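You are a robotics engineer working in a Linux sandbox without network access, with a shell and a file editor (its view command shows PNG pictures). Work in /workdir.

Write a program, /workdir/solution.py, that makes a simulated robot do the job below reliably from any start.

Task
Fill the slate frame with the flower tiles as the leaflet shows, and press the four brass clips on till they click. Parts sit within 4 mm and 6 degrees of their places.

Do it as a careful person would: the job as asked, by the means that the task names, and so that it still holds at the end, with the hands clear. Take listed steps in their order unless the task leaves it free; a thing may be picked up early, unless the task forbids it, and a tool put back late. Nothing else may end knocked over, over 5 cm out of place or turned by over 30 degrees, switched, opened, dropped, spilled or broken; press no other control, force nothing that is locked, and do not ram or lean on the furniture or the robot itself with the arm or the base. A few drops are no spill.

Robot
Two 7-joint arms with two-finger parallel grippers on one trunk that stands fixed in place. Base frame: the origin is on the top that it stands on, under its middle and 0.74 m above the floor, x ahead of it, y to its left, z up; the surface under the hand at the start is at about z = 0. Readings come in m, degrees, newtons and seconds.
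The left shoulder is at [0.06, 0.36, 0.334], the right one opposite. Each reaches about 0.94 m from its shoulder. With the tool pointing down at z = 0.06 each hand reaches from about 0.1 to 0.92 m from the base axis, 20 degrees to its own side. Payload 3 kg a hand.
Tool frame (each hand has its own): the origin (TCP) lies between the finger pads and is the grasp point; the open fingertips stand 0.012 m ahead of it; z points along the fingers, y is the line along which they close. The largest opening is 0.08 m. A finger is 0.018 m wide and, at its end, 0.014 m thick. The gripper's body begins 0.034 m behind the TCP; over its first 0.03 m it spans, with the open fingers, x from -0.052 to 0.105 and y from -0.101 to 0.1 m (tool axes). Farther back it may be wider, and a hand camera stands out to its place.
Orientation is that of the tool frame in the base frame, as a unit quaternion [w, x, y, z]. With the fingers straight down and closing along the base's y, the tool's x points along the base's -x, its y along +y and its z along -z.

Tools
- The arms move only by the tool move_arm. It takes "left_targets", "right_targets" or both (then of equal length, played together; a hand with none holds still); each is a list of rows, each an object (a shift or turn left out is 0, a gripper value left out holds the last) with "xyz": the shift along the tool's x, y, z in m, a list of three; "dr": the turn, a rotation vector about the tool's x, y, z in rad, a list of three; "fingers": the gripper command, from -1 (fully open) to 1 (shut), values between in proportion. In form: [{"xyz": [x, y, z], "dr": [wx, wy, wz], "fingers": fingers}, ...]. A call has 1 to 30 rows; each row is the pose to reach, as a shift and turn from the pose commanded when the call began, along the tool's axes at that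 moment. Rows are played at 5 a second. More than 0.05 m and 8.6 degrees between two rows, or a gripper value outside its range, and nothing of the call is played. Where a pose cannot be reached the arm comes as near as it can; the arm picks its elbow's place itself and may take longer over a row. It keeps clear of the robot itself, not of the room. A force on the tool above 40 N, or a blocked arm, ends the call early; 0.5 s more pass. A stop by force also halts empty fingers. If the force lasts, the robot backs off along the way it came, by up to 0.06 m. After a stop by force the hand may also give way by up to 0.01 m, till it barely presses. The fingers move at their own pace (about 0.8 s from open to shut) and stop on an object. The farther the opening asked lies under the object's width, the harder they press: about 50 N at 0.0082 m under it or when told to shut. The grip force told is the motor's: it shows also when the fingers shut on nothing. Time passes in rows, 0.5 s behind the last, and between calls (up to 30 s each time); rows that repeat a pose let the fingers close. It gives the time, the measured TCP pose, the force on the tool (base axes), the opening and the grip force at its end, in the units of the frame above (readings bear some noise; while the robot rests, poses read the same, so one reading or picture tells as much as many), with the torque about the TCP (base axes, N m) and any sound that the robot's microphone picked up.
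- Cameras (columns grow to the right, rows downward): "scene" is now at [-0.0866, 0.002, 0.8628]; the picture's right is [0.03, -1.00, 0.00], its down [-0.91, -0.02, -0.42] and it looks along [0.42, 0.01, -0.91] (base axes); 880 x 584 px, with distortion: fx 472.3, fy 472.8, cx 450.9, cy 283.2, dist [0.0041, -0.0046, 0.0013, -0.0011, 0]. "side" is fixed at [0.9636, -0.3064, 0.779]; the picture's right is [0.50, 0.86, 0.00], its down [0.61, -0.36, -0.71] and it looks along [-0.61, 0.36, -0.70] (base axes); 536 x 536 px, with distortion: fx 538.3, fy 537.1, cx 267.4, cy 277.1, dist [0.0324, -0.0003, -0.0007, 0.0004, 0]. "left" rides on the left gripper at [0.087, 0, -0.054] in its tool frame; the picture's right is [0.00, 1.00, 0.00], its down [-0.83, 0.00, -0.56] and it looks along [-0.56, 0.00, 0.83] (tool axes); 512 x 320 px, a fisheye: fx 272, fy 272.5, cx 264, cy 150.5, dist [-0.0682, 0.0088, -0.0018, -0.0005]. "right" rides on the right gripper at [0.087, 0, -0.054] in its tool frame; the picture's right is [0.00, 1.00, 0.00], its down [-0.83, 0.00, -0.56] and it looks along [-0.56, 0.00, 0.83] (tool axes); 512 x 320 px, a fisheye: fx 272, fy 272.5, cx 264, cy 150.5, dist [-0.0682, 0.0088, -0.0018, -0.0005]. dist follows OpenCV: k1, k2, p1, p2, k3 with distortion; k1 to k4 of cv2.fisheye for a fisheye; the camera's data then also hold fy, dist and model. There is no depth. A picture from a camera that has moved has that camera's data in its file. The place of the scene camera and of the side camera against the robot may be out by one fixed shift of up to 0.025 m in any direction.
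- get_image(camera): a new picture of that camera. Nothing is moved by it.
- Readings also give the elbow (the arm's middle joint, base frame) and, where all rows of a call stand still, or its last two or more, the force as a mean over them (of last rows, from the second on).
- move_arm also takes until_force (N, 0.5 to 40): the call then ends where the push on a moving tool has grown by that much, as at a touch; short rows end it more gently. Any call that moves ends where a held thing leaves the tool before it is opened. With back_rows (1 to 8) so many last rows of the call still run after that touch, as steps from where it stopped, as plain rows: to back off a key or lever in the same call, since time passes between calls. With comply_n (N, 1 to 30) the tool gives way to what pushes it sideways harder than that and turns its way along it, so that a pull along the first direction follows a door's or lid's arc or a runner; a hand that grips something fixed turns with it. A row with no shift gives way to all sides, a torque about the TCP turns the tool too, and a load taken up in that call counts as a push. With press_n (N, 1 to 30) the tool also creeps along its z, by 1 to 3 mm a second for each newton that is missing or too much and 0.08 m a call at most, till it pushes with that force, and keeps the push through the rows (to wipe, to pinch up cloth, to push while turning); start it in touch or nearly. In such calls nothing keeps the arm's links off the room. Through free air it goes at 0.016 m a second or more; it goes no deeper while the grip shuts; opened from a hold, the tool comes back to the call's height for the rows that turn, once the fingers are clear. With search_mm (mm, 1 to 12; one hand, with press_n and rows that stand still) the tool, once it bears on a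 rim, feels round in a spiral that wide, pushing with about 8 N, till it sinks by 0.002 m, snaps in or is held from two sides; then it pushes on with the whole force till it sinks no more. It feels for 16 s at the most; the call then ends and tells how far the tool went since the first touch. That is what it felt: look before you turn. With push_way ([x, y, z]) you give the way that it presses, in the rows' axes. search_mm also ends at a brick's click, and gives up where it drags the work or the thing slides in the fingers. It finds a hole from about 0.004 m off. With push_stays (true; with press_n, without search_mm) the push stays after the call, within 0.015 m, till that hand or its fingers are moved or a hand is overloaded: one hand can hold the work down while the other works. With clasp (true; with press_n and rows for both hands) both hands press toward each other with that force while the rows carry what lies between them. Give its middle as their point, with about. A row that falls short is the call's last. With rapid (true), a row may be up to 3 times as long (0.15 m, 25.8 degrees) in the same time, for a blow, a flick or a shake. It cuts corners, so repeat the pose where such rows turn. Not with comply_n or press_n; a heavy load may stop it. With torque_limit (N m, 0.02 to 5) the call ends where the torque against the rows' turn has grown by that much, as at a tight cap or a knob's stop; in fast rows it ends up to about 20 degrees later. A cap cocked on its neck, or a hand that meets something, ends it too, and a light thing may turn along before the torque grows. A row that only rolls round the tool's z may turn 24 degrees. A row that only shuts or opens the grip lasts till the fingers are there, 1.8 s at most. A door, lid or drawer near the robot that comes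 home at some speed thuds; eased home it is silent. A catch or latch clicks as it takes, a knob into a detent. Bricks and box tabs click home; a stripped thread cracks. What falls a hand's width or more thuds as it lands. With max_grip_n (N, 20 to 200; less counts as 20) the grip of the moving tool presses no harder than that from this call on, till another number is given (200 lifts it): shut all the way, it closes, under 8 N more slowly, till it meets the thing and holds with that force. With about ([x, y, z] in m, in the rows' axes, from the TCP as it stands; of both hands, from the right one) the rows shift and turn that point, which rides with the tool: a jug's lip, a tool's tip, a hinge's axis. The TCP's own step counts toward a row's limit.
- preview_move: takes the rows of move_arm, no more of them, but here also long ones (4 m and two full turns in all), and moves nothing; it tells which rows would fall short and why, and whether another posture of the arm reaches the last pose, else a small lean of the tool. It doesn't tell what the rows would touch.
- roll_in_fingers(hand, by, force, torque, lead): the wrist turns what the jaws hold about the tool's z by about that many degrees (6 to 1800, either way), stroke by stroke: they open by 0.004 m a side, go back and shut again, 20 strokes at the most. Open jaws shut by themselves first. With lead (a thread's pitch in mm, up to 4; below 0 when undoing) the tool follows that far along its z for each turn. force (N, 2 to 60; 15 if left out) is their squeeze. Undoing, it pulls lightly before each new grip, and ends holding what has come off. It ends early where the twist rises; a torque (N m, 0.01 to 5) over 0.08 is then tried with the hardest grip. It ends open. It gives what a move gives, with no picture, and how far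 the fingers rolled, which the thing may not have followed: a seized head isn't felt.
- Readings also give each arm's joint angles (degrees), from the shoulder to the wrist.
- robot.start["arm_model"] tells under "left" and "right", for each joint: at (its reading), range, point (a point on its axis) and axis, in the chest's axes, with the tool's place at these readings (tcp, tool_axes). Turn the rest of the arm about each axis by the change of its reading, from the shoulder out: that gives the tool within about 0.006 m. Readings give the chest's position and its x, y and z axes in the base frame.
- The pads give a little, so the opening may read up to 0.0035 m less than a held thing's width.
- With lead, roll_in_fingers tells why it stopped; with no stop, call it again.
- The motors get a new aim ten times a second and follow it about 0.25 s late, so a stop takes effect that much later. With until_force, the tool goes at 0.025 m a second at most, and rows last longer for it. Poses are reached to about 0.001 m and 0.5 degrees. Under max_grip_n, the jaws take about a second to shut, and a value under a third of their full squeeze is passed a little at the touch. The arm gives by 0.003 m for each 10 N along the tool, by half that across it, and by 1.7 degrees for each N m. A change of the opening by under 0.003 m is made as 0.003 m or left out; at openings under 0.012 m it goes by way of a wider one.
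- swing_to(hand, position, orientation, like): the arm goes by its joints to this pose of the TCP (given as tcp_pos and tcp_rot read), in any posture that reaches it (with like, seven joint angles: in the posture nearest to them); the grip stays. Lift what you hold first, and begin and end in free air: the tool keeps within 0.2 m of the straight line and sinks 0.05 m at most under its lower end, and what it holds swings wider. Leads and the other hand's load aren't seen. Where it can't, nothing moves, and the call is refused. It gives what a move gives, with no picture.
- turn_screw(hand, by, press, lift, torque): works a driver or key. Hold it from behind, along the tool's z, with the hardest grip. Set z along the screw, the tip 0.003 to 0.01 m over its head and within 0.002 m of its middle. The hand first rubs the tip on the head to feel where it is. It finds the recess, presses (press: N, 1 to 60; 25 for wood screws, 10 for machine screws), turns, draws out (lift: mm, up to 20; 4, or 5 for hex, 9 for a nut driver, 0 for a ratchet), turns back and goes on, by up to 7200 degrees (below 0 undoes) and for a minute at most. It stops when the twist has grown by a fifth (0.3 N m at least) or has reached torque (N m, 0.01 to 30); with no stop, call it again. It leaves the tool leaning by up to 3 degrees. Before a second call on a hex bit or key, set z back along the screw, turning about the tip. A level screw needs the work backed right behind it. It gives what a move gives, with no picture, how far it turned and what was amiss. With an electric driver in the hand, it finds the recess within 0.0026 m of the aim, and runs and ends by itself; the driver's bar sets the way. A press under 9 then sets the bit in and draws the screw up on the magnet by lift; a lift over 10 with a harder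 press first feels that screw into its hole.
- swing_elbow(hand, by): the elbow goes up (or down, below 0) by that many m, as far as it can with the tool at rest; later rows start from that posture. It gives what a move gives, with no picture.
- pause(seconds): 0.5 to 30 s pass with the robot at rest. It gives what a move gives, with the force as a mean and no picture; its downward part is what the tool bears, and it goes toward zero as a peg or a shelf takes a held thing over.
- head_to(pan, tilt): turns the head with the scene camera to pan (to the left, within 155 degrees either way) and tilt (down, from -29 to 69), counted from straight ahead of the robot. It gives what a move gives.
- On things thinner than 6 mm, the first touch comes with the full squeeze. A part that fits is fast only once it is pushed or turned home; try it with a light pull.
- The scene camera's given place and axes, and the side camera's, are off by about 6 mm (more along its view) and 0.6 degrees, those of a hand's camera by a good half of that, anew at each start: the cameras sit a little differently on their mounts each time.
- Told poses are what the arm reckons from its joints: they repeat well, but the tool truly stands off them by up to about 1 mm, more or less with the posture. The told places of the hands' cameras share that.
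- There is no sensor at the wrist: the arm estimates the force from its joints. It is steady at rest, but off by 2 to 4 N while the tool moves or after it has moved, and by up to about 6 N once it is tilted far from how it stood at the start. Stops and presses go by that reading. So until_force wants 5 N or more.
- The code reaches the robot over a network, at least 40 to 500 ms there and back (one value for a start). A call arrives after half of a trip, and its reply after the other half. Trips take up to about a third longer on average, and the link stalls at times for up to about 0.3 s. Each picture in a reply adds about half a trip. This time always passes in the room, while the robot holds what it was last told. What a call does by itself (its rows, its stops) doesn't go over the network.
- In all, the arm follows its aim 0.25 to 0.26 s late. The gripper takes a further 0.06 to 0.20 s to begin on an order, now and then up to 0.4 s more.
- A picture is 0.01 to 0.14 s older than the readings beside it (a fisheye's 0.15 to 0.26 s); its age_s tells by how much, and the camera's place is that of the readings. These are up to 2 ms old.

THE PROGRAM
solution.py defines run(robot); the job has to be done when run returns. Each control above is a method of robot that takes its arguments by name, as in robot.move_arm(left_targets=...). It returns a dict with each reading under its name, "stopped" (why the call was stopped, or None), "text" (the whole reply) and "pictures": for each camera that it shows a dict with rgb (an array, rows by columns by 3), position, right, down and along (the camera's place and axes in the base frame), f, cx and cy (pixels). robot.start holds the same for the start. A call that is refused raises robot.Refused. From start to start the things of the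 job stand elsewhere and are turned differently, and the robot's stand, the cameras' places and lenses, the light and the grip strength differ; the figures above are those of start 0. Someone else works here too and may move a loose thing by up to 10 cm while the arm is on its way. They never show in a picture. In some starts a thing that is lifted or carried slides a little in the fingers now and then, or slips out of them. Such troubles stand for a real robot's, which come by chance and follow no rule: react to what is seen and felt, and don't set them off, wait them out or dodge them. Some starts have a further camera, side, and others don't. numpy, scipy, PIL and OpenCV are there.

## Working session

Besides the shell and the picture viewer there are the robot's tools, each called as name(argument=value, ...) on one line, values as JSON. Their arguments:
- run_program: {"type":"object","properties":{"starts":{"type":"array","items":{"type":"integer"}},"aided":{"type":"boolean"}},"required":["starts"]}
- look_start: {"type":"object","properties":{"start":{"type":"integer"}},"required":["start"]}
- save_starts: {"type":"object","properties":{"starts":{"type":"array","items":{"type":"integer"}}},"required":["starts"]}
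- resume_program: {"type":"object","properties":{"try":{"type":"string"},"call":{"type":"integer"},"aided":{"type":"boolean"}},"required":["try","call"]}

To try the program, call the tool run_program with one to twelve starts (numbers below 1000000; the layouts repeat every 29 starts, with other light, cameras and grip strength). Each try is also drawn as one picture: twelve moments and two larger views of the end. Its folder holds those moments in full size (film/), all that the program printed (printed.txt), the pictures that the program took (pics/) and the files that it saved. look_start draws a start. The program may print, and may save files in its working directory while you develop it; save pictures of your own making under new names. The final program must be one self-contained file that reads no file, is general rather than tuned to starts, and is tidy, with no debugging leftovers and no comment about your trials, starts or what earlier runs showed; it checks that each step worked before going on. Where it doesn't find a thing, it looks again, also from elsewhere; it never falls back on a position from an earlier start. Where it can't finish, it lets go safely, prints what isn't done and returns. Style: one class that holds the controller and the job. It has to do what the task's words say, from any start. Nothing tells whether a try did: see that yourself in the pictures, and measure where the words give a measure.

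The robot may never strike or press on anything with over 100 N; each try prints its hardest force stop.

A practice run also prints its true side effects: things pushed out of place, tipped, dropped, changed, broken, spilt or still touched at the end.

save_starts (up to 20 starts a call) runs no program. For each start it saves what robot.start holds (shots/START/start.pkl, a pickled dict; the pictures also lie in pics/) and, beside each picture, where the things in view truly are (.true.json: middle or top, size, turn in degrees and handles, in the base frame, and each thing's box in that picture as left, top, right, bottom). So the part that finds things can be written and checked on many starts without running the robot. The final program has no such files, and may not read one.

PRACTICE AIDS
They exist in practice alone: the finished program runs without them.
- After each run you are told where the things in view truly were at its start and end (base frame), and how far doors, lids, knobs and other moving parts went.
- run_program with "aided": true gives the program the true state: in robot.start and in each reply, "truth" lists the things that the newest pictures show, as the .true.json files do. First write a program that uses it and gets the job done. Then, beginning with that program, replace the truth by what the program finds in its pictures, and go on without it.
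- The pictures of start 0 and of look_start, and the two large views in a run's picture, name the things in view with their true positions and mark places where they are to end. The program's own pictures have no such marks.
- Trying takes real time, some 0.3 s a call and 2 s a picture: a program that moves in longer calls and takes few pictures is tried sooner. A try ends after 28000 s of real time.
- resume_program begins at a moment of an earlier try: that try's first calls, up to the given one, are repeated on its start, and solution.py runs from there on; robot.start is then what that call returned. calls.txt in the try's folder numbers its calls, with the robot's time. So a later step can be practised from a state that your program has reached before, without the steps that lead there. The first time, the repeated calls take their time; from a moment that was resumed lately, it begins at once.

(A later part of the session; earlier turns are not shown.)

```bash
cd /workdir && cat src/a_head.py src/b_vision.py
```

```text
"""Fill the slate frame with the eight flower tiles and press the four brass clips on.

Poses are 4 x 4 matrices in the base frame. A part's own origin lies on its underside: under the
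knob of a tile, under the middle of a clip or of the frame. Lengths are in metres.
"""
from itertools import islice, product
from types import SimpleNamespace

import cv2
import numpy as np
from numpy.linalg import inv as inverse
from scipy.spatial.distance import cdist
from scipy.spatial.transform import Rotation

HANDS = ("left", "right")

# The leaflet's view from above: where the joints between the tiles meet, in the frame's axes.
TOP_NODES = [(-.112, .056), (-.063, .056), (.008, .056), (.050, .056), (.112, .056)]
MID_NODES = [(-.112, -.009), (-.049, .008), (-.006, -.008), (.063, .007), (.112, -.002)]
LOW_NODES = [(-.112, -.056), (-.064, -.056), (.011, -.056), (.049, -.056), (.112, -.056)]
ROWS = ((("red", "teal", "orange", "purple"), MID_NODES, TOP_NODES),
        (("green", "yellow", "blue", "pink"), LOW_NODES, MID_NODES))
CELLS = {name: np.array([low[i], low[i + 1], top[i + 1], top[i]])
         for names, low, top in ROWS for i, name in enumerate(names)}
TILE_ORDER = ("teal", "red", "purple", "orange", "yellow", "green", "pink", "blue")
PINS = [(-.056, .064), (.056, .064), (-.056, -.064), (.056, -.064)]
CLIPS = tuple(f"clip {number}" for number in range(1, len(PINS) + 1))
# The slate's darkest flecks, which tell the frame's two ends apart.
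FLECKS = np.array([(.004, -.026), (-.020, -.033), (.063, .008), (.055, -.033)])

FRAME_HALF, RECESS_HALF = np.array([.134, .080]), np.array([.112, .056])
FLOOR, RIM, PIN_TOP, PIN_RADIUS = .016, .024, .033, .003
TILE_PLAY, TILE_THICK, TILE_HEIGHT = .00045, .008, .032
KNOB_RADIUS, FLOWER_RADIUS = .009, .014
BRIM_RADIUS, BRIM_THICK, HAT_RADIUS, CLIP_HEIGHT = .015, .003, .008, .016

# The corners of each part's outer wall as (outward, up), and the edge points to take per side.
SECTIONS = {"frame": (np.array([(0, 0), (0, RIM - .0004), (-.0004, RIM)]), 44),
            "pin": (np.array([(0, RIM), (0, PIN_TOP - .0014), (-.001, PIN_TOP)]), 1),
            "tile": (np.array([(-.002, 0), (0, .002), (0, TILE_THICK - .001), (-.001, TILE_THICK)]), 24),
            "clip": (np.array([(0, 0), (0, BRIM_THICK)]), 2)}
# Discs as (radius, height) that make up what stands on a part.
GRIPS = {"frame": [],
         "tile": [(KNOB_RADIUS, z) for z in (.008, .012, .016, .020)]
         + [(FLOWER_RADIUS, z) for z in (.023, .027, .031)],
         "clip": [(HAT_RADIUS, z) for z in (.004, .008, .012, CLIP_HEIGHT)]}

# Each surface's log(R/G), log(G/B) less the wood's, from washed out by glare to full.
TINTS = {"wood": ((-.02, -.08), (.04, .07)), "grey": ((-.16, -.28), (-.13, -.23)),
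         "red": ((.45, -.24), (.72, -.20)), "pink": ((.02, -.26), (.20, -.20)),
         "orange": ((.30, .03), (.47, .42)), "yellow": ((.04, .24), (.14, .62)),
         "teal": ((-.60, -.27), (-1.03, -.25)), "green": ((-.30, -.11), (-.42, -.05)),
         "blue": ((-.35, -.48), (-.57, -.62)), "purple": ((.03, -.55), (.15, -.73))}

# The board reaches at least BOARD_DEPTH from the leaflet's foot toward the robot.
BOARD_TOP, BOARD_DEPTH, MAP_HEIGHT, LEAFLET_SLOPE = .012, .345, .02, .7
SURFACES = (0., BOARD_TOP, BOARD_TOP + FLOOR, BOARD_TOP + RIM)
# The camera post as capsules (end, end, radius).
POST = (((0, 0, 0), (0, 0, .03), .052), ((0, 0, .085), (.048, 0, .085), .03), ((0, 0, .1), (-.087, 0, .86), .025))

FULL_OPENING, FINGER_TIP = .080, .012
# How the parts are taken: the grasp point's height, the width in the grip, and the openings to
# approach and to let go.
TILE_GRIP = SimpleNamespace(height=.024, widths=(.021, .032), approach=.044, release=.036)
CLIP_GRIP = SimpleNamespace(height=.0165, widths=(.012, .019), approach=.029, release=.025)
YAWS = range(0, 360, 15)
LEANS = ((0, 12, -12), (24, -24), (36, -36, 44), (50, 55, 58, 61, 64, 67, 70))
HOVER, CARRY_HEIGHT, TOUCH = .065, .072, 9
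SWELL, NOISE, GRAZE, ARM_ERROR = .6, 1.2, .45, .0004
UP = np.array([0., 0., 1.])


# ---------------------------------------------------------------------------------- geometry

def turn(vector):
    """The rotation matrix of a rotation vector."""
    return cv2.Rodrigues(np.asarray(vector, float))[0]


def pose(position=(0, 0, 0), rotation=None):
    result = np.eye(4)
    result[:3, 3] = position
    if rotation is not None:
        result[:3, :3] = rotation
    return result


def level(position, yaw=0.):
    """An upright pose, turned by yaw degrees."""
    return pose(position, turn(UP * np.radians(yaw)))


def pointing(yaw, lean=0.):
    """The tool's axes: fingers down, camera facing yaw, fingertips leaning toward the camera."""
    return turn(UP * np.radians(yaw)) @ turn([0, np.radians(lean), 0]) @ np.diag([-1., 1., -1.])


def raised(start, height):
    return pose(UP * height) @ start


def backed(tool, distance):
    return tool @ pose(-UP * distance)


def apply(transform, points):
    return np.asarray(points) @ transform[:3, :3].T + transform[:3, 3]


def nudged(start, step):
    """A pose after a shift and a turn (six numbers) in its own axes."""
    return start @ pose(step[:3], turn(step[3:]))


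def difference(start, end):
    """The six numbers that nudge start to end."""
    change = inverse(start) @ end
    return np.r_[change[:3, 3], Rotation.from_matrix(change[:3, :3]).as_rotvec()]


def yaw_of(transform):
    return np.degrees(np.arctan2(transform[1, 0], transform[0, 0]))


def heading(tool):
    """The yaw that a hand's camera faces."""
    return np.degrees(np.arctan2(-tool[0, 1], tool[1, 1]))


def tilt_of(transform):
    return np.degrees(np.arccos(np.clip(transform[2, 2], -1, 1)))


def is_flat(place):
    return tilt_of(place) < .01


def apart(a, b):
    """The horizontal distance between two poses."""
    return np.linalg.norm(a[:2, 3] - b[:2, 3])


def side_normals(polygon):
    """The outward normals of a counter-clockwise polygon's sides."""
    sides = np.roll(polygon, -1, 0) - polygon
    return np.c_[sides[:, 1], -sides[:, 0]] / np.linalg.norm(sides, axis=1)[:, None]


def shrunk(polygon, by):
    normals = side_normals(polygon)
    levels = (normals * polygon).sum(1) - by
    return np.array([np.linalg.solve(normals[[i - 1, i]], levels[[i - 1, i]])
                     for i in range(len(polygon))])


def outside(polygon, points):
    """How far points lie outside a convex polygon; below zero inside."""
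    normals = side_normals(polygon)
    return (np.asarray(points)[..., :2] @ normals.T - (normals * polygon).sum(1)).max(-1)


def rectangle(half):
    return half * np.array([(-1, -1), (1, -1), (1, 1), (-1, 1)])


def circle(radius, count):
    angles = np.arange(count) * 2 * np.pi / count
    return radius * np.c_[np.cos(angles), np.sin(angles)]


def at_height(points, z):
    return np.c_[points, np.full(len(points), z)]


def centroid(polygon):
    moments = cv2.moments(polygon.astype(np.float32))
    return np.array([moments["m10"], moments["m01"]]) / moments["m00"]


def segment_distance(points, start, end):
    way = np.subtract(end, start)
    share = np.clip((points - start) @ way / (way @ way), 0, 1)
    return np.linalg.norm(points - start - share[:, None] * way, axis=1)


def kind_of(name):
    return name.split()[0]


def grip_of(name):
    return TILE_GRIP if name in CELLS else CLIP_GRIP


def grasp(name, yaw, lean):
    """The tool's pose in a part's axes. Leaning far, it takes the part with the tips of its fingers."""
    return backed(pose(UP * grip_of(name).height, pointing(yaw, lean)), .006 * (lean > 40))


def lifted(tool, load=()):
    """Where a tool goes to have its fingers and the balls of its load above everything on the board."""
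    tool = backed(tool, .04 * np.hypot(*tool[:2, 2]))
    lowest = min([tool[2, 3] - TILE_GRIP.height] + [apply(tool, ball[:3])[2] - ball[3] for ball in load])
    return raised(tool, max(0., CARRY_HEIGHT - lowest))


KNOBS = {name: centroid(cell) for name, cell in CELLS.items()}
OUTLINES = {name: shrunk(cell, TILE_PLAY) - KNOBS[name] for name, cell in CELLS.items()}
OUTLINES["frame"] = rectangle(FRAME_HALF)
OUTLINES["clip"] = circle(BRIM_RADIUS, 24)


# ---------------------------------------------------------------------------------- pictures

def camera_pose(picture):
    left, _, right = np.linalg.svd(np.array([picture[key] for key in ("right", "down", "along")]).T)
    return pose(picture["position"], left @ right)


def make_view(hand, picture, told_mount, mount_error, opening):
    """A hand camera's picture with its corrected pose and a mask of what the gripper covers."""
    told = camera_pose(picture)
    rgb = picture["rgb"].astype(np.float32)
    view = SimpleNamespace(
        hand=hand, rgb=rgb, camera=nudged(told, mount_error),
        tool=told @ inverse(told_mount), focal=np.array([picture["f"], picture["fy"]]),
        centre=np.array([picture["cx"], picture["cy"]]), lens=np.r_[picture["dist"][::-1], 1.])
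    view.covered = gripper_mask(view, opening)
    return view


def project(view, points, camera=None):
    """The pixels at which the fisheye shows points."""
    camera = view.camera if camera is None else camera
    local = (points - camera[:3, 3]) @ camera[:3, :3]
    radius = np.hypot(local[..., 0], local[..., 1]) + 1e-12
    angle = np.minimum(np.arctan2(radius, local[..., 2]), 1.5)
    scale = angle * np.polyval(view.lens, angle ** 2) / radius
    return local[..., :2] * scale[..., None] * view.focal + view.centre


def slant(view, place):
    """The tangent of the angle between the plumb line and the line of sight to a place."""
    return apart(view.camera, place) / (view.camera[2, 3] - place[2, 3])


def sample(image, pixels, method=cv2.INTER_LINEAR, beyond=0):
    pixels = pixels.astype(np.float32)
    return cv2.remap(image, pixels[..., 0], pixels[..., 1], method, borderValue=beyond)


def is_covered(view, pixels):
    found = sample(view.covered, pixels.reshape(-1, 1, 2) if pixels.ndim < 3 else pixels,
                   cv2.INTER_NEAREST, beyond=1)
    return found.reshape(pixels.shape[:-1]) > 0


def gripper_mask(view, opening, margin=.003):
    mask = np.zeros(view.rgb.shape[:2], np.uint8)
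    for side in (-1, 1):
        for back, front, half, thick in ((-.008, FINGER_TIP, .009, .014), (-.034, -.008, .011, .028)):
            block = [(x, side * (opening / 2 + y), z) for x in (-half - margin, half + margin)
                     for y in np.linspace(-margin, thick + margin, 4)
                     for z in np.linspace(back - margin, front + margin, 4)]
            pixels = project(view, apply(view.tool, block)).astype(np.int32)
            cv2.fillConvexPoly(mask, cv2.convexHull(pixels), 1)
    across = np.linspace(-.11, .11, 21)
    body = [(.022, y, -.031) for y in across] + [(.022, y, -.08) for y in across[::-1]]
    cv2.fillPoly(mask, [project(view, apply(view.tool, body)).astype(np.int32)], 1)
    rows, columns = np.indices(mask.shape)
    mask[np.hypot(*((np.dstack([columns, rows]) - view.centre) / view.focal).T).T > .97] = 1
    mask[:3] = mask[-3:] = mask[:, :3] = mask[:, -3:] = 1
    return mask


def chroma(logs):
    return np.stack([logs[..., 0] - logs[..., 1], logs[..., 1] - logs[..., 2]], -1)


# ---------------------------------------------------------------------------------- exact poses

def prism_contour(corners, section, count, eye, glazed=False, hemmed=()):
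    """Points on an upright prism's outline as seen from eye, their outward normals, and their doubt.

    Of hemmed sides only the top edge shows. A glazed wall that is seen flatly mirrors its
    surroundings, so that the edge may show anywhere on it.
    """
    normals = side_normals(corners)
    ahead = ((eye[:2] - corners) * normals).sum(1)
    outermost = section[np.arctan2(section[:, 0] - ahead[:, None], eye[2] - section[:, 1]).argmax(1)]
    mirrors = (ahead > 0) & (ahead < GRAZE * eye[2]) & glazed
    outermost[mirrors] = section[1:3].mean(0)
    vague = mirrors * ahead / eye[2] * TILE_THICK / 2
    outermost[list(hemmed)], vague[list(hemmed)] = section[-2], 0
    shares = .07 + .86 * (np.arange(count)[:, None] + .5) / count
    points = [at_height(a + (b - a) * shares + normal * out, z)
              for a, b, normal, (out, z) in zip(corners, np.roll(corners, -1, 0), normals, outermost)]
    return np.vstack(points), at_height(np.repeat(normals, count, 0), 0.), np.repeat(vague, count)


def contour(name, eye, hemmed):
    """Like prism_contour for a whole part; also tells which points belong to the frame's pins."""
    prisms = [prism_contour(OUTLINES[name], *SECTIONS.get(name, SECTIONS["tile"]), eye, name in CELLS, hemmed)]
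    if name == "frame":
        prisms += [prism_contour(circle(PIN_RADIUS, 12) + pin, *SECTIONS["pin"], eye) for pin in PINS]
    points, normals, vague = (np.concatenate(column) for column in zip(*prisms))
    return points, normals, vague, np.arange(len(points)) >= len(prisms[0][0])


def behind_grip(name, place, points, eye):
    """Which points a tile's knob and flower, or a clip's hat, hide from the eye."""
    points, eye = apply(inverse(place), points), apply(inverse(place), eye)
    hidden = np.zeros(len(points), bool)
    for radius, z in GRIPS.get(name, GRIPS["tile"]):
        share = (z - points[:, 2]) / (eye[2] - points[:, 2])
        crossing = points[:, :2] + share[:, None] * (eye[:2] - points[:, :2])
        hidden |= (share > 0) & (np.linalg.norm(crossing, axis=1) < radius + .0015)
    return hidden


def hidden_by(parts, points, eye):
    """Which points are hidden by tiles and clips, given as pairs of name and pose."""
    hidden = np.zeros(len(points), bool)
    for name, place in parts:
        local, local_eye = apply(inverse(place), points), apply(inverse(place), eye)
        for z in (0., BRIM_THICK if name == "clip" else TILE_THICK):
            share = (z - local[:, 2]) / (local_eye[2] - local[:, 2])
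            crossing = local + share[:, None] * (local_eye - local)
            hidden |= (z - local[:, 2] > .0025) & (outside(OUTLINES[name], crossing) < .002)
        hidden |= behind_grip(name, place, points, eye)
    return hidden


def frame_contrast(profiles, on_pin):
    """The contrast along colour profiles that run from the slate to wood, or from a pin to the slate."""
    red, green, blue = np.moveaxis((profiles + 12) ** 2, 2, 0)
    bright = red + green
    slate = np.median(np.where(on_pin, bright[:, -1] / blue[:, -1], bright[:, 0] / blue[:, 0]))
    warmth = (bright - .9 * slate * blue) / bright.mean(1)[:, None]
    warmth[on_pin] *= -(bright.mean(1)[:, None] / bright)[on_pin] ** .8
    return (warmth[:, 4:] - warmth[:, :-4]) / .12


def part_contrast(profiles):
    """The contrast along colour profiles that run out of a part, and how well it suits the part's edge.

    Inside an edge lies the part's own colour, and outside that colour doesn't come back, as it
    does behind a glint.
    """
    tint = chroma(np.log(profiles + 12))
    foreign = np.linalg.norm(tint - np.median(tint[:, :2].reshape(-1, 2), 0), axis=2)
    beyond = np.minimum.accumulate(foreign[:, ::-1], 1)[:, ::-1]
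    inner, outer = foreign[:, :-4], foreign[:, 4:]
    suits = (outer > inner) / (1 + (inner / .6) ** 2) * ((beyond[:, 4:] + .02) / (outer + .02)) ** 2
    return np.linalg.norm(tint[:, 4:] - tint[:, :-4], axis=2) / .05, suits


def find_edges(view, name, place, camera, reach, others, hemmed):
    """Where the picture shows the part's edges, within reach (pixels) of where they're expected."""
    eye = camera[:3, 3]
    local, normals, vague, on_pin = contour(name, apply(inverse(place), eye), hemmed)
    points = apply(place, local)
    pixels = project(view, points, camera)
    seen = ~(is_covered(view, pixels) | behind_grip(name, place, points, eye)
             | hidden_by(others, points, eye) | (on_pin & (reach > 5)))
    if not seen.any():
        return None
    along = project(view, apply(place, local + 1e-4 * np.cross(UP, normals)), camera) - pixels
    along /= np.linalg.norm(along, axis=1)[:, None]
    across = np.c_[-along[:, 1], along[:, 0]]
    offsets = np.arange(-reach - 2, reach + 2.1, .5)
    lines = pixels[seen, None] + offsets[:, None] * across[seen, None]
    profiles = np.maximum(sum(sample(view.rgb, lines + shift * along[seen, None], cv2.INTER_CUBIC)
                              for shift in (-1, 0, 1)) / 3, 0)
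    if name == "frame":
        contrast = frame_contrast(profiles, on_pin[seen])
        suits = np.ones_like(contrast)
    else:
        contrast, suits = part_contrast(profiles)
    before, peak, after, offsets = contrast[:, :-2], contrast[:, 1:-1], contrast[:, 2:], offsets[3:-3]
    score = ((peak > 1) & (peak >= before) & (peak >= after)) * peak * suits[:, 1:-1] * np.exp(-.5 * (offsets / reach) ** 2)
    shifts = offsets + .25 * (before - after) / np.minimum(before - 2 * peak + after, -1e-6)
    shift, sharp = shifts[np.arange(len(score)), score.argmax(1)], score.max(1) > 0
    found = np.flatnonzero(seen)[sharp]
    vague = vague[found] * view.focal[0] / np.linalg.norm(points[found] - eye, axis=1)
    return SimpleNamespace(view=view, expected=(seen & ~on_pin).sum(), local=local[found], across=across[found],
                           on_pin=on_pin[found], noise=np.hypot(1, 3 * vague),
                           pixels=pixels[found] + shift[sharp, None] * across[found])


def fit(views, name, guess, spread, reaches=(6, 3, 2, 2), others=(), hemmed=(), pivot=None, mount_spread=(0,) * 6):
    """The pose that lays a part's edges on those in the pictures.

    It may differ from the guess by about spread: shifts and turns in the axes of the pivot, or in
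    the part's own. Fitted along are the swell of outlines by blur, the arm's small error in each of
    several views, and with a mount_spread the camera's place on the hand. The result also tells
    which share of the expected edge points was met (support), and how uncertain the pose is (doubt).
    """
    spread = np.r_[spread, mount_spread, SWELL, SWELL * (name == "frame"),
                   np.full(3 * len(views), ARM_ERROR * (len(views) > 1))]
    free = np.flatnonzero(spread)
    step, doubt, support, edges = np.zeros(len(spread)), spread.copy(), 0., {}
    pivot = guess if pivot is None else pivot
    offset = inverse(pivot) @ guess

    def posed(trial):
        return nudged(pivot, trial[:6]) @ offset

    def camera(trial, i):
        return pose(trial[14 + 3 * i:17 + 3 * i]) @ nudged(views[i].camera, trial[6:12])

    def misfit(trial):
        place = posed(trial)
        return np.concatenate([
            (((project(e.view, apply(place, e.local), camera(trial, i)) - e.pixels) * e.across).sum(1)
             + trial[12 + e.on_pin]) / e.noise for i, e in edges.items()])

    for reach in reaches:
        edges = {i: find_edges(view, name, posed(step), camera(step, i), reach, others, hemmed)
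                 for i, view in enumerate(views)}
        edges = {i: e for i, e in edges.items() if e}
        if sum(len(e.local) for e in edges.values()) < 6:
            support = 0.
            break
        for _ in range(4):
            errors = misfit(step)
            slopes = np.array([misfit(step + 1e-3 * unit) - errors for unit in np.diag(spread)[free]]).T / 1e-3
            weights = 1 / (1 + (errors / max(.6, reach / 5)) ** 2) / NOISE ** 2
            normal = slopes.T @ (slopes * weights[:, None]) + np.eye(len(free))
            step[free] -= spread[free] * np.linalg.solve(
                normal, slopes.T @ (weights * errors) + step[free] / spread[free])
        met = (np.abs(misfit(step)) < 1.2) & ~np.concatenate([e.on_pin for e in edges.values()])
        support = met.sum() / max(sum(e.expected for e in edges.values()), 1)
        doubt[free] = spread[free] * np.sqrt(np.diag(np.linalg.inv(normal)))
    return SimpleNamespace(pose=posed(step), mount=step[6:12], support=support, doubt=doubt[:6],
                           edges=edges, step=step)
```

```bash
cd /workdir && cat src/bb_find.py src/c_arm.py src/d_control.py
```

```text
# ---------------------------------------------------------------------------------- finding parts

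def top_view(view, size=560):
    """The picture laid flat on the plane of the tiles' tops, out to 50 degrees from the plumb line."""
    eye = view.camera[:3, 3]
    step = 2.4 * (eye[2] - MAP_HEIGHT) / size
    places = eye[:2] + step * (np.dstack(np.indices((size, size))) - size / 2)
    pixels = project(view, np.dstack([places, np.full((size, size), MAP_HEIGHT)]))
    seen = ~is_covered(view, pixels) & (np.linalg.norm(places - eye[:2], axis=2) < step * (size / 2 - 2))
    logs = np.log(sample(cv2.GaussianBlur(view.rgb, (0, 0), .8), pixels) + 12)
    return SimpleNamespace(eye=eye, step=step, places=places, seen=seen, tint=chroma(logs), shade=logs.mean(2))


def wood_tint(flat):
    """The tint of the board, which fills most of what lies under the camera."""
    near = flat.seen & (np.linalg.norm(flat.places - flat.eye[:2], axis=2) < .4 * flat.eye[2])
    tints = flat.tint[near]
    return np.median(tints[tints.sum(1) > np.percentile(tints.sum(1), 80) - .2], 0)


def surfaces(flat, wood):
    """A mask for each surface in a top view."""
    tints = flat.tint[flat.seen] - wood
    nearest = np.full(flat.seen.shape, -1)
    nearest[flat.seen] = np.argmin([segment_distance(tints, *np.float32(ends)) for ends in TINTS.values()], 0)
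    masks = {name: nearest == i for i, name in enumerate(TINTS)}
    bright = flat.shade - np.median(flat.shade[masks["wood"]] if masks["wood"].any() else flat.shade)
    masks["frame"], masks["paper"] = masks["grey"] & (bright < -.3), masks["grey"] & (bright > -.15)
    masks["clip"] = masks["yellow"]
    return masks


def morph(flat, mask, operation, width):
    size = 2 * int(width / flat.step / 2) + 1
    return cv2.morphologyEx(mask.astype(np.uint8), operation, cv2.getStructuringElement(cv2.MORPH_ELLIPSE, (size, size)))


def resting_ways(name):
    """The ways in which a part may lie: rotations, heights of its origin, and how unusual each is."""
    if name == "clip":
        rests = [((0, 0), z, .02 * abs(z - BOARD_TOP)) for z in SURFACES]
    elif name == "frame":
        rests = [((0, 0), BOARD_TOP, 0.)] + [(.13 * way, BOARD_TOP, .001) for way in circle(1, 4)]
    else:
        rests = [((0, 0), z, .02 * abs(z - BOARD_TOP)) for z in SURFACES]
        rests += [(tilt * way, z, .002 * tilt) for tilt, z in ((.18, .007), (.36, .011)) for way in circle(1, 12)]
    yaws = {"clip": [0], "frame": range(0, 180, 2)}.get(name, range(0, 360, 5))
    return [np.array(column) for column in zip(*(
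        (turn([*tilt, 0]) @ turn(UP * np.radians(yaw)), z, odd) for tilt, z, odd in rests for yaw in yaws))]


def likely_poses(name, flat, rim, sure):
    """Poses, best first and with their misfits, that explain how far a blob's rim reaches each way."""
    rotations, heights, odd = RESTS[name if name in RESTS else "tile"]
    thick = {"frame": RIM, "clip": BRIM_THICK}.get(name, TILE_THICK)
    body = np.vstack([at_height(OUTLINES[name], z) for z in (0, thick)]
                     + [at_height(circle(HAT_RADIUS, 12), CLIP_HEIGHT)] * (name == "clip"))
    ways = circle(1, 36)
    reach = rim @ ways.T
    valid = reach[sure].max(0, initial=-9) > reach.max(0) - flat.step / 2
    valid &= reach[~sure].max(0, initial=-9) < reach.max(0) - flat.step / 2
    if valid.sum() < 20:
        return []
    ways, reach, eye = ways[valid], reach.max(0)[valid], flat.eye
    scale = ((eye[2] - heights) / (eye[2] - MAP_HEIGHT))[:, None]
    origins = eye[:2] + ((rim.min(0) + rim.max(0)) / 2 - eye[:2]) * scale
    turned = body @ rotations.transpose(0, 2, 1)
    solver = np.linalg.pinv(ways)
    for _ in range(3):
        shrink = (eye[2] - MAP_HEIGHT) / (eye[2] - heights[:, None] - turned[..., 2])
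        shadow = eye[:2] + (turned[..., :2] + origins[:, None] - eye[:2]) * shrink[..., None]
        errors = reach + flat.step / 2 - (shadow @ ways.T).max(1)
        origins = origins + errors @ solver.T * scale
    errors -= np.clip(np.median(errors, 1), -flat.step, flat.step)[:, None]
    misfits = np.abs(errors).mean(1) + odd
    poses = []
    for i in np.argsort(misfits)[:200]:
        place = pose([*origins[i], heights[i]], rotations[i])
        if all(np.linalg.norm(difference(place, other)[3:]) > .5 for other, _ in poses):
            poses.append((place, misfits[i]))
    return poses[:4]


def sightings(flat, masks, name):
    """Where a top view seems to show a part: for each blob its likely poses, best blob first."""
    area = cv2.contourArea(OUTLINES[name].astype(np.float32))
    mask = morph(flat, masks[name], cv2.MORPH_OPEN, .009 if name == "frame" else .004)
    versions = [mask, morph(flat, mask, cv2.MORPH_CLOSE, .04 if name == "frame" else .012)]
    unsure = morph(flat, ~flat.seen, cv2.MORPH_DILATE, 5 * flat.step) > 0
    found = []
    for version in versions:
        for outline in cv2.findContours(version, cv2.RETR_EXTERNAL, cv2.CHAIN_APPROX_NONE)[0]:
            if .45 < cv2.contourArea(cv2.convexHull(outline)) * flat.step ** 2 / area < 2.2:
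                columns, rows = outline[:, 0].T
                found.append(likely_poses(name, flat, flat.places[rows, columns], ~unsure[rows, columns]))
    distinct = []
    for poses in sorted(filter(None, found), key=lambda poses: poses[0][1]):
        if all(apart(poses[0][0], other[0][0]) > .02 for other in distinct):
            distinct.append(poses)
    return distinct


def leaflet_foot(flat, masks):
    """How far ahead the leaflet's foot is at each place where a top view shows it."""
    paper = morph(flat, morph(flat, masks["paper"], cv2.MORPH_CLOSE, .02), cv2.MORPH_OPEN, .035)
    paper &= flat.places[..., 0] > flat.eye[0] + .1
    nearest = flat.places[paper.argmax(0)[paper.any(0)], 0, 0]
    return flat.eye[0] + (nearest - flat.eye[0]) * flat.eye[2] / (flat.eye[2] - MAP_HEIGHT)


def fleck_contrast(view, frame):
    """How much darker the frame's floor is at its flecks than it would be the other way round."""
    spots = np.array([FLECKS, -FLECKS]).reshape(-1, 1, 2)
    shades = []
    for radii in ((.001, .002, .003), (.008, .010, .012)):
        points = spots + np.vstack([circle(radius, 16) for radius in radii])
        pixels = project(view, apply(frame, np.dstack([points, np.full(points.shape[:2], FLOOR)])))
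        shades.append(np.log(sample(view.rgb, pixels).mean(2) + 1).mean(1))
    darker = np.clip(shades[1] - shades[0], -.03, .03) * ~is_covered(view, pixels).any(1)
    return darker[:len(FLECKS)].sum() - darker[len(FLECKS):].sum()


RESTS = {name: resting_ways(name) for name in ("frame", "tile", "clip")}


# ---------------------------------------------------------------------------------- the arms

def make_arm(model, chest):
    axes = np.array(model["axis"])
    return SimpleNamespace(rest=np.radians(model["at"]), limits=np.radians(model["range"]),
                           points=np.array(model["point"]) + chest,
                           axes=axes / np.linalg.norm(axes, axis=1)[:, None],
                           tool=pose(np.array(model["tcp"]) + chest, np.array(model["tool_axes"]).T))


def forward(arm, angles):
    """The tool's pose, and a point and the direction of each joint's axis."""
    rotation, shift, points, axes = np.eye(3), np.zeros(3), [], []
    for point, axis, change in zip(arm.points, arm.axes, angles - arm.rest):
        points.append(rotation @ point + shift)
        axes.append(rotation @ axis)
        rotation = rotation @ turn(axis * change)
        shift = points[-1] - rotation @ point
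    return pose(shift, rotation) @ arm.tool, np.array(points), np.array(axes)


def posture(arm, target):
    """Joint angles that reach a tool pose with the elbow up and the arm little twisted, or None."""
    way = target[:2, 3] - arm.points[0, :2]
    angles = np.radians([0., 10, 0, 130, 0, 40, 0])
    angles[0] = np.arctan2(way[1], way[0]) * arm.axes[0, 2]
    roll = np.radians(yaw_of(inverse(forward(arm, angles)[0]) @ target)) * (arm.axes[6] @ arm.tool[:3, 2])
    middle = arm.limits[6].mean()
    angles[6] = (roll - middle + np.pi) % (2 * np.pi) - np.pi + middle
    twists = [2, 4]
    for _ in range(25):
        tool, points, axes = forward(arm, angles)
        error = np.r_[target[:3, 3] - tool[:3, 3],
                      .3 * cv2.Rodrigues(target[:3, :3] @ tool[:3, :3].T)[0].ravel()]
        left, values, right = np.linalg.svd(np.vstack([np.cross(axes, tool[:3, 3] - points).T, .3 * axes.T]))
        step = right[:6].T @ (values / (values ** 2 + 1e-5) * (error @ left))
        idle = right[6]
        step -= idle * (idle[twists] @ (angles + step)[twists]) / (idle[twists] @ idle[twists] + .02)
        if np.linalg.norm(error) < 3e-4 and np.abs(step).max() < .02:
            return angles if joint_room(arm, angles) > .03 else None
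        angles = angles + step * min(1, .4 / np.abs(step).max())
    return None


def joint_room(arm, angles):
    return min((angles - arm.limits[:, 0]).min(), (arm.limits[:, 1] - angles).min())


def links(arm, angles):
    """The tool's pose and the arm's links as capsules (end, end, radius), from the wrist inward."""
    tool, points, axes = forward(arm, angles)
    shoulder, elbow, wrist = points[0], points[3], points[4]
    return tool, [(*apply(tool, [(0, 0, -.11), (0, 0, -.24)]), .055), (wrist, points[6], .06),
                  (elbow, wrist, .075), (elbow - .06 * axes[3], elbow + .06 * axes[3], .065),
                  (shoulder, elbow, .07), (shoulder - .065 * axes[1], shoulder + .065 * axes[1], .062),
                  *foot_of(arm)]


def foot_of(arm):
    foot = arm.points[0] * [1, 1, 0]
    return [(foot, foot + .25 * UP, .06), (foot, foot + .03 * UP, .07)]


def other_hand(hand):
    return HANDS[1 - HANDS.index(hand)]


def gripper_blocks(opening):
    """The gripper as boxes (least corner, greatest corner) in the tool's axes; the fingers come last."""
    half = opening / 2
    blocks = [((-.023, -.103, -.06), (.023, .103, -.034)), ((-.032, -.107, -.125), (.032, .107, -.06)),
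              ((-.054, -.019, -.084), (0, .019, -.043)), ((0, -.017, -.105), (.116, .017, -.048))]
    for side in (-1, 1):
        for x, thick, back, front in ((.011, .026, -.034, -.014), (.009, .019, -.014, 0), (.009, .014, 0, FINGER_TIP)):
            near, far = sorted((side * half, side * (half + thick)))
            blocks.append(((-x, near, back), (x, far, front)))
    return np.array(blocks)


def balls(start, end, radius, spacing=.02):
    """A capsule as rows of x, y, z and radius."""
    count = int(np.linalg.norm(np.subtract(end, start)) / spacing) + 2
    return np.c_[np.linspace(start, end, count), np.full(count, radius)]


def part_balls(name, place):
    """A part as rows of x, y, z and radius."""
    if name == "clip":
        local = np.array([(0, 0, .008, .011), (0, 0, -.003, BRIM_RADIUS)])
    elif name == "frame":
        rim = at_height(rectangle(FRAME_HALF - .006), RIM - .006)
        local = np.vstack([balls(rim[i - 1], rim[i], .007, .008) for i in range(4)]
                          + [(*pin, PIN_TOP - .003, .004) for pin in PINS])
    else:
        rim = at_height(shrunk(OUTLINES[name], .004), .004)
        local = np.vstack([balls(rim[i - 1], rim[i], .005, .01) for i in range(4)]
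                          + [(0, 0, TILE_HEIGHT - .011, FLOWER_RADIUS)])
    return np.c_[apply(place, local[:, :3]), local[:, 3]]


def block_distance(blocks, points):
    """Each point's distance from the nearest of some boxes."""
    beyond = np.maximum(blocks[:, :1] - points, points - blocks[:, 1:])
    return np.linalg.norm(np.maximum(beyond, 0), axis=2).min(0)


class Setback(Exception):
    """A step didn't work; the job looks again and tries anew."""


class TileFitter:
    """Drives the two arms and does the job."""

    def __init__(self, robot):
        self.robot = robot
        self.readings = dict(robot.start)
        chest = np.array(robot.start["chest position"])
        self.arms = {hand: make_arm(robot.start["arm_model"][hand], chest) for hand in HANDS}
        self.told_mounts = {hand: inverse(self.tool(hand)) @ camera_pose(robot.start["pictures"][hand])
                            for hand in HANDS}
        self.mount_errors = {hand: np.zeros(6) for hand in HANDS}
        self.aims = {hand: self.tool(hand) for hand in HANDS}
        self.woods = {}
        self.leaflet = level((.52, 0, 0))
        self.parts = {}
        self.fitted = []
        self.load = None
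        self.failed = []
        self.pushes = 0
        self.ready = False

    # ------------------------------------------------------------------------------ readings

    def tool(self, hand):
        w, x, y, z = self.readings[hand + "_tcp_rot"]
        return pose(self.readings[hand + "_tcp_pos"], Rotation.from_quat([x, y, z, w]).as_matrix())

    def angles(self, hand):
        return np.radians(self.readings[hand + "_joint angles"])

    def opening(self, hand):
        return self.readings[hand + "_grip_width"]

    def is_squeezing(self, hand):
        return self.readings[hand + "_grasp_force"] > 5

    def look(self, hand):
        picture = self.robot.get_image(camera=hand)["pictures"][hand]
        return make_view(hand, picture, self.told_mounts[hand], self.mount_errors[hand], self.opening(hand))

    # ------------------------------------------------------------------------------ moves

    def play(self, hand, rows, **options):
        reply = self.robot.move_arm(**{hand + "_targets": rows}, **options)
        self.readings.update(reply)
        if reply["stopped"] or "press_n" in options:
            self.aims[hand] = self.tool(hand)
        return reply

    def move(self, hand, target, pace=.02, **options):
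        """A short straight move, pace metres a row."""
        step, self.aims[hand] = difference(self.aims[hand], target), target
        count = int(np.clip(np.ceil(max(np.linalg.norm(step[:3]) / pace, np.linalg.norm(step[3:]) / .1)), 1, 30))
        rows = [{"xyz": list(step[:3] * i / count), "dr": list(step[3:] * i / count)}
                for i in range(1, count + 1)]
        return self.play(hand, rows, **options)

    def set_fingers(self, hand, opening, **options):
        self.play(hand, [{"fingers": 1 - 2 * opening / FULL_OPENING}] * 3, **options)

    def swing(self, hand, target, angles, splits=4):
        """Go to a pose by the joints, in shorter legs if need be; tell whether the robot took the way."""
        x, y, z, w = Rotation.from_matrix(target[:3, :3]).as_quat()
        try:
            self.readings.update(self.robot.swing_to(hand=hand, position=list(target[:3, 3]),
                                                     orientation=[w, x, y, z], like=list(np.degrees(angles))))
        except self.robot.Refused:
            middle = (self.angles(hand) + angles) / 2
            if np.abs(angles - middle).max() > .12:
                return (splits > 0 and self.swing(hand, forward(self.arms[hand], middle)[0], middle, splits - 1)
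                        and self.swing(hand, target, angles, splits - 1))
            if not self.can_reach(hand, target, straight=True):
                return False
            self.move(hand, target)
        self.aims[hand] = target
        if np.linalg.norm(self.tool(hand)[:3, 3] - target[:3, 3]) > .004:
            self.aims[hand] = self.tool(hand)
            raise Setback("the arm was stopped on its way")
        return True

    # ------------------------------------------------------------------------------ room to move

    def obstacles(self, hand, without=(), other_angles=None):
        """The post, the other arm and the parts as balls."""
        other = other_hand(hand)
        tool, capsules = links(self.arms[other], self.angles(other) if other_angles is None else other_angles)
        capsules += [(*apply(tool, [(x, -.07, -.07), (x, .07, -.07)]), .06) for x in (0, .06)]
        return np.vstack([balls(start, end, radius + .045) for start, end, radius in capsules]
                         + [balls(*capsule) for capsule in [*POST, *foot_of(self.arms[hand])]]
                         + [part_balls(kind_of(name), place) for name, place in self.parts.items()
                            if name not in without])

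    def load_balls(self, hand):
        """What a hand holds, as balls in the tool's axes."""
        return part_balls(kind_of(self.load.name), self.load.held) if self.load and self.load.hand == hand else ()

    def clearance(self, hand, angles, obstacles, opening, load=()):
        """How near the arm, and the balls of a load in the tool's axes, come to anything."""
        tool, capsules = links(self.arms[hand], angles)
        centres, radii = obstacles[:, :3], obstacles[:, 3]
        blocks = gripper_blocks(opening)
        local = apply(inverse(tool), centres)
        gaps = [(block_distance(blocks, local) - radii).min()]
        gaps += [(segment_distance(centres, start, end) - radii).min() - radius
                 for start, end, radius in capsules[:2]]
        far = np.linalg.norm(centres[:, :2] - self.arms[hand].points[0, :2], axis=1) > .1
        gaps += [(segment_distance(centres[far], start, end) - radii[far]).min() - radius
                 for start, end, radius in capsules[2:4]]
        corners = apply(tool, np.array([list(product(*block.T)) for block in blocks]))
        gaps.append(corners[:-6, :, 2].min() - BOARD_TOP)
        rounded = [np.c_[corners.reshape(-1, 3), np.zeros(8 * len(blocks))], balls(*capsules[0], 1.)]
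        if len(load):
            gaps.append((cdist(load[:, :3], local) - load[:, 3:] - radii).min())
            rounded.append(np.c_[apply(tool, load[:, :3]), load[:, 3]])
        rounded = np.vstack(rounded)
        x, _, z = apply(inverse(self.leaflet), rounded[:, :3]).T
        gaps.append(((LEAFLET_SLOPE * z - x) / np.hypot(1, LEAFLET_SLOPE) - rounded[:, 3]).min())
        return min(gaps)

    def detours(self, hand, start, target):
        """Lists of stops between two tool poses, the shortest first."""
        foot = self.arms[hand].points[0] * [1, 1, 0]
        yield []
        for rise in (.025, .06, .12):
            yield [raised(start, rise)]
            yield [raised(target, rise)]
            yield [raised(start, rise), raised(target, rise)]
        for radius, rise in product((.36, .43, .3), (.03, .1, .2)):
            stops = []
            for end in (start, target):
                way = (end[:3, 3] - foot) * [1, 1, 0]
                stops.append(pose(foot + radius * way / np.linalg.norm(way) + UP * (end[2, 3] + rise),
                                  pointing(heading(end))))
            yield stops[:1]
            yield stops[1:]
            yield stops
            yield [raised(start, rise), *stops, raised(target, rise)]

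    def clear_ways(self, hand, target):
        """Ways to a tool pose that keep clear of everything known, each a list of poses with their postures."""
        arm, opening, obstacles = self.arms[hand], self.opening(hand), self.obstacles(hand)
        load = self.load_balls(hand)

        def room(angles):
            return self.clearance(hand, angles, obstacles, opening, load)

        first, last = self.angles(hand), posture(arm, target)
        if last is None:
            raise Setback("a pose is out of reach")
        needed = min(.015, .7 * room(first), .7 * room(last), room(first) - .001)
        lowest = min(self.tool(hand)[2, 3], target[2, 3]) - .012
        for stops in self.detours(hand, self.tool(hand), target):
            postures = [first] + [posture(arm, stop) for stop in stops] + [last]
            if any(angles is None for angles in postures):
                continue
            way = [angles for a, b in zip(postures, postures[1:])
                   for angles in np.linspace(a, b, int(np.abs(b - a)[:4].max() / .04 + np.abs(b - a).max() / .2) + 3)]
            if all(room(angles) >= needed and forward(arm, angles)[0][2, 3] > lowest for angles in way):
                yield list(zip([*stops, target], postures[1:]))

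    def travel(self, hand, target):
        """Swing the arm to a tool pose by the first clear way that the robot takes."""
        for refused in (0, 1, 2, 4, 7, 11):
            way = next(islice(self.clear_ways(hand, target), refused, None), None)
            if way is None:
                break
            if all(self.swing(hand, *leg) for leg in way):
                return
        raise Setback("no clear way was found")

    def can_reach(self, hand, target, straight=False):
        """Whether the robot itself finds a clear posture for a tool pose, or a straight way there."""
        step = difference(self.aims[hand], target)
        text = self.robot.preview_move(**{hand + "_targets": [{"xyz": list(step[:3]), "dr": list(step[3:])}]})["text"]
        return "every row is in reach" in text or not straight and "another posture of the arm reaches" in text

    def lift(self, hand):
        self.move(hand, lifted(self.aims[hand], self.load_balls(hand)), .008)

    def parking(self, hand):
        side = np.sign(self.arms[hand].points[0, 1])
        return pose(self.arms[hand].points[0] * [1, 1, 0] + [.2, .32 * side, .3], pointing(58 * side))

    def is_parked(self, hand):
        return np.linalg.norm(difference(self.tool(hand), self.parking(hand))) < .05

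    def park(self, hand):
        if not self.is_parked(hand):
            self.travel(hand, self.parking(hand))
```

```bash
cd /workdir && cat src/e_look.py
```

```text
    def take_turn(self, hand):
        """Get the other arm out of this one's way."""
        self.park(other_hand(hand))

    # ------------------------------------------------------------------------------ looking

    def gaze(self, hand, targets):
        """A picture from the first of some tool poses that the arm gets to, as a list of one or none."""
        for target in targets:
            angles = posture(self.arms[hand], target)
            if angles is None or self.clearance(hand, angles, self.obstacles(hand), self.opening(hand),
                                                self.load_balls(hand)) < .015:
                continue
            try:
                self.travel(hand, target)
            except Setback:
                continue
            return [self.look(hand)]
        return []

    def others(self, name):
        """The tiles and clips that may hide some of a part."""
        found = [(kind_of(other), place) for other, place in self.parts.items() if other not in (name, "frame")]
        if self.load and self.load.name != name:
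            found.append((kind_of(self.load.name), self.tool(self.load.hand) @ self.load.held))
        return found

    def settled(self, views, name, guess):
        """A part's fit from a rough guess. If it seems to lie flat, it is put on the nearest surface."""
        kind = kind_of(name)
        others = [(other, place) for other, place in self.others(name) if .025 < apart(place, guess) < .2]
        spread = {"frame": (.01, .01, .003, .05, .05, .05), "clip": (.006, .006, .008, 0, 0, 0)}.get(
            kind, (.006, .006, .008, .15, .15, .1))
        found = fit(views, kind, guess, spread, (9, 5, 3, 2), others)
        height = min(SURFACES, key=lambda z: abs(z - found.pose[2, 3]))
        if tilt_of(found.pose) < (3 if kind == "frame" else 7):
            eye, origin = views[-1].camera[:3, 3], found.pose[:3, 3]
            upright = level(eye + (origin - eye) * (eye[2] - height) / (eye[2] - origin[2]), yaw_of(found.pose))
            flat = fit(views, kind, upright, np.multiply(spread, (1, 1, 0, 0, 0, 1)), (4, 2, 2), others)
            if flat.support > found.support - .2:
                return flat
        return found

    def mapped(self, view):
        """A picture's top view and the masks of the surfaces in it."""
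        if not hasattr(view, "flat"):
            view.flat = top_view(view)
            if view.hand not in self.woods:
                self.woods[view.hand] = wood_tint(view.flat)
            view.masks = surfaces(view.flat, self.woods[view.hand])
        return view.flat, view.masks

    def recognise(self, view, name):
        """What a picture shows that is shaped and coloured like a part, as fits with a merit."""
        found = []
        for poses in sightings(*self.mapped(view), kind_of(name))[:6 if kind_of(name) == "clip" else 3]:
            x, y, _ = poses[0][0][:3, 3]
            if not (.08 < x < self.leaflet[0, 3] + .01 and abs(y) < .7):
                continue
            for guess, misfit in poses:
                if misfit < min(poses[0][1] + .0007, .006):
                    result = self.settled([view], name, guess)
                    result.merit = result.support - 100 * misfit - .2 * slant(view, guess)
                    found += [result] * bool(result.support > .5)
        return sorted(found, key=lambda result: -result.merit)

    def overview(self, hand, shift):
        """Pictures straight down on this hand's half of the board."""
        self.take_turn(hand)
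        self.set_fingers(hand, 0.)
        side, views = np.sign(self.arms[hand].points[0, 1]), []
        for y in (.39, .13):
            views += self.gaze(hand, [pose((x + shift[0], side * y + shift[1], .3), pointing(0, 32)) for x in (.37, .41)])
        return views[::-1]

    def survey(self, names):
        """Find parts on the board, looking from other places too while some are missing."""
        views = []
        for shift in ((0, 0), (-.04, .08), (.03, -.08)):
            views += [view for hand in HANDS for view in self.overview(hand, shift)]
            feet = [x for view in views for x in leaflet_foot(*self.mapped(view))]
            if len(feet) > 50:
                self.leaflet = level((np.percentile(feet, 10), 0, 0))
            self.parts = {name: place for name, place in self.parts.items() if name not in names}
            seen = {kind: sorted((found for view in views for found in self.recognise(view, kind)),
                                 key=lambda found: -found.merit) for kind in {kind_of(name) for name in names}}
            for name in names:
                for found in seen[kind_of(name)]:
                    near = sorted((view for view in views if slant(view, found.pose) < 1.1),
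                                  key=lambda view: -slant(view, found.pose))
                    place = self.settled(near, name, found.pose).pose if near else found.pose
                    if self.is_new(name, place):
                        self.parts[name] = place
                        break
            if all(name in self.parts for name in names):
                return

    def is_new(self, name, place):
        """Whether a part seen at a place can't be some other part that is known."""
        return name not in CLIPS or all(apart(place, other) > .026 for _, other in self.others(name))

    def circle_frame(self, hand):
        """Pictures of the frame from all the sides that the hand can turn to."""
        self.take_turn(hand)
        centre, foot = self.parts["frame"][:3, 3], self.arms[hand].points[0]
        bearing, views = np.arctan2(centre[1] - foot[1], centre[0] - foot[0]), []
        for offset in (-80, -10, 60, 130, 185):
            yaw = bearing - np.radians(offset) * np.sign(foot[1])
            views += self.gaze(hand, [
                pose(centre + turn(UP * yaw) @ [.02, 0, 0] + turn(UP * bearing) @ [out, 0, height],
                     pointing(np.degrees(yaw), lean))
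                for height, out, lean in product((.15, .19), (0, .05, -.05), (10, 25))])
        return views

    def calibrate(self, hand):
        """Learn how the camera sits on the hand from pictures of the frame, and return them."""
        views = self.circle_frame(hand)
        frame = self.parts["frame"]
        frame = pose([*frame[:2, 3], BOARD_TOP], frame[:3, :3])
        found = fit(views, "frame", frame, (.01, .01, .0005, .05, .05, .05), (14, 8, 4, 2.5, 2.5),
                    self.others("frame"), mount_spread=(.004,) * 3 + (.008,) * 3)
        if len(views) < 3 or found.support < .45:
            raise Setback("the frame wasn't seen well enough")
        self.mount_errors[hand] = difference(pose(), nudged(nudged(pose(), self.mount_errors[hand]), found.mount))
        self.place_frame(found.pose)
        for view in views:
            view.camera = nudged(view.camera, found.mount)
        return views

    def place_frame(self, frame):
        """Note where the frame is; what is fitted to it goes with it."""
        change = frame @ inverse(self.parts["frame"])
        for name in ("frame", *self.fitted):
            self.parts[name] = change @ self.parts[name]

    def follow_frame(self, view):
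        """Bring the frame's place up to date from a close picture, or else look for it from above."""
        last = self.parts["frame"]
        for reaches, scale, needed in (((5, 3, 2, 2), 1, .65), ((20, 12, 6, 3, 2), 4, .75)):
            found = fit([view], "frame", last, (.002 * scale, .002 * scale, 0, 0, 0, .01 * scale),
                        reaches, self.others("frame"))
            if found.support > needed:
                self.place_frame(found.pose)
                return
        self.lift(view.hand)
        for above in self.gaze(view.hand, [pose((x, last[1, 3], .3), pointing(0, 32)) for x in (.37, .41)]):
            for found in self.recognise(above, "frame")[:1]:
                self.place_frame(found.pose @ level((0, 0, 0), 180 * (found.pose[:3, 0] @ last[:3, 0] < 0)))
        raise Setback("the frame isn't where it was")
```

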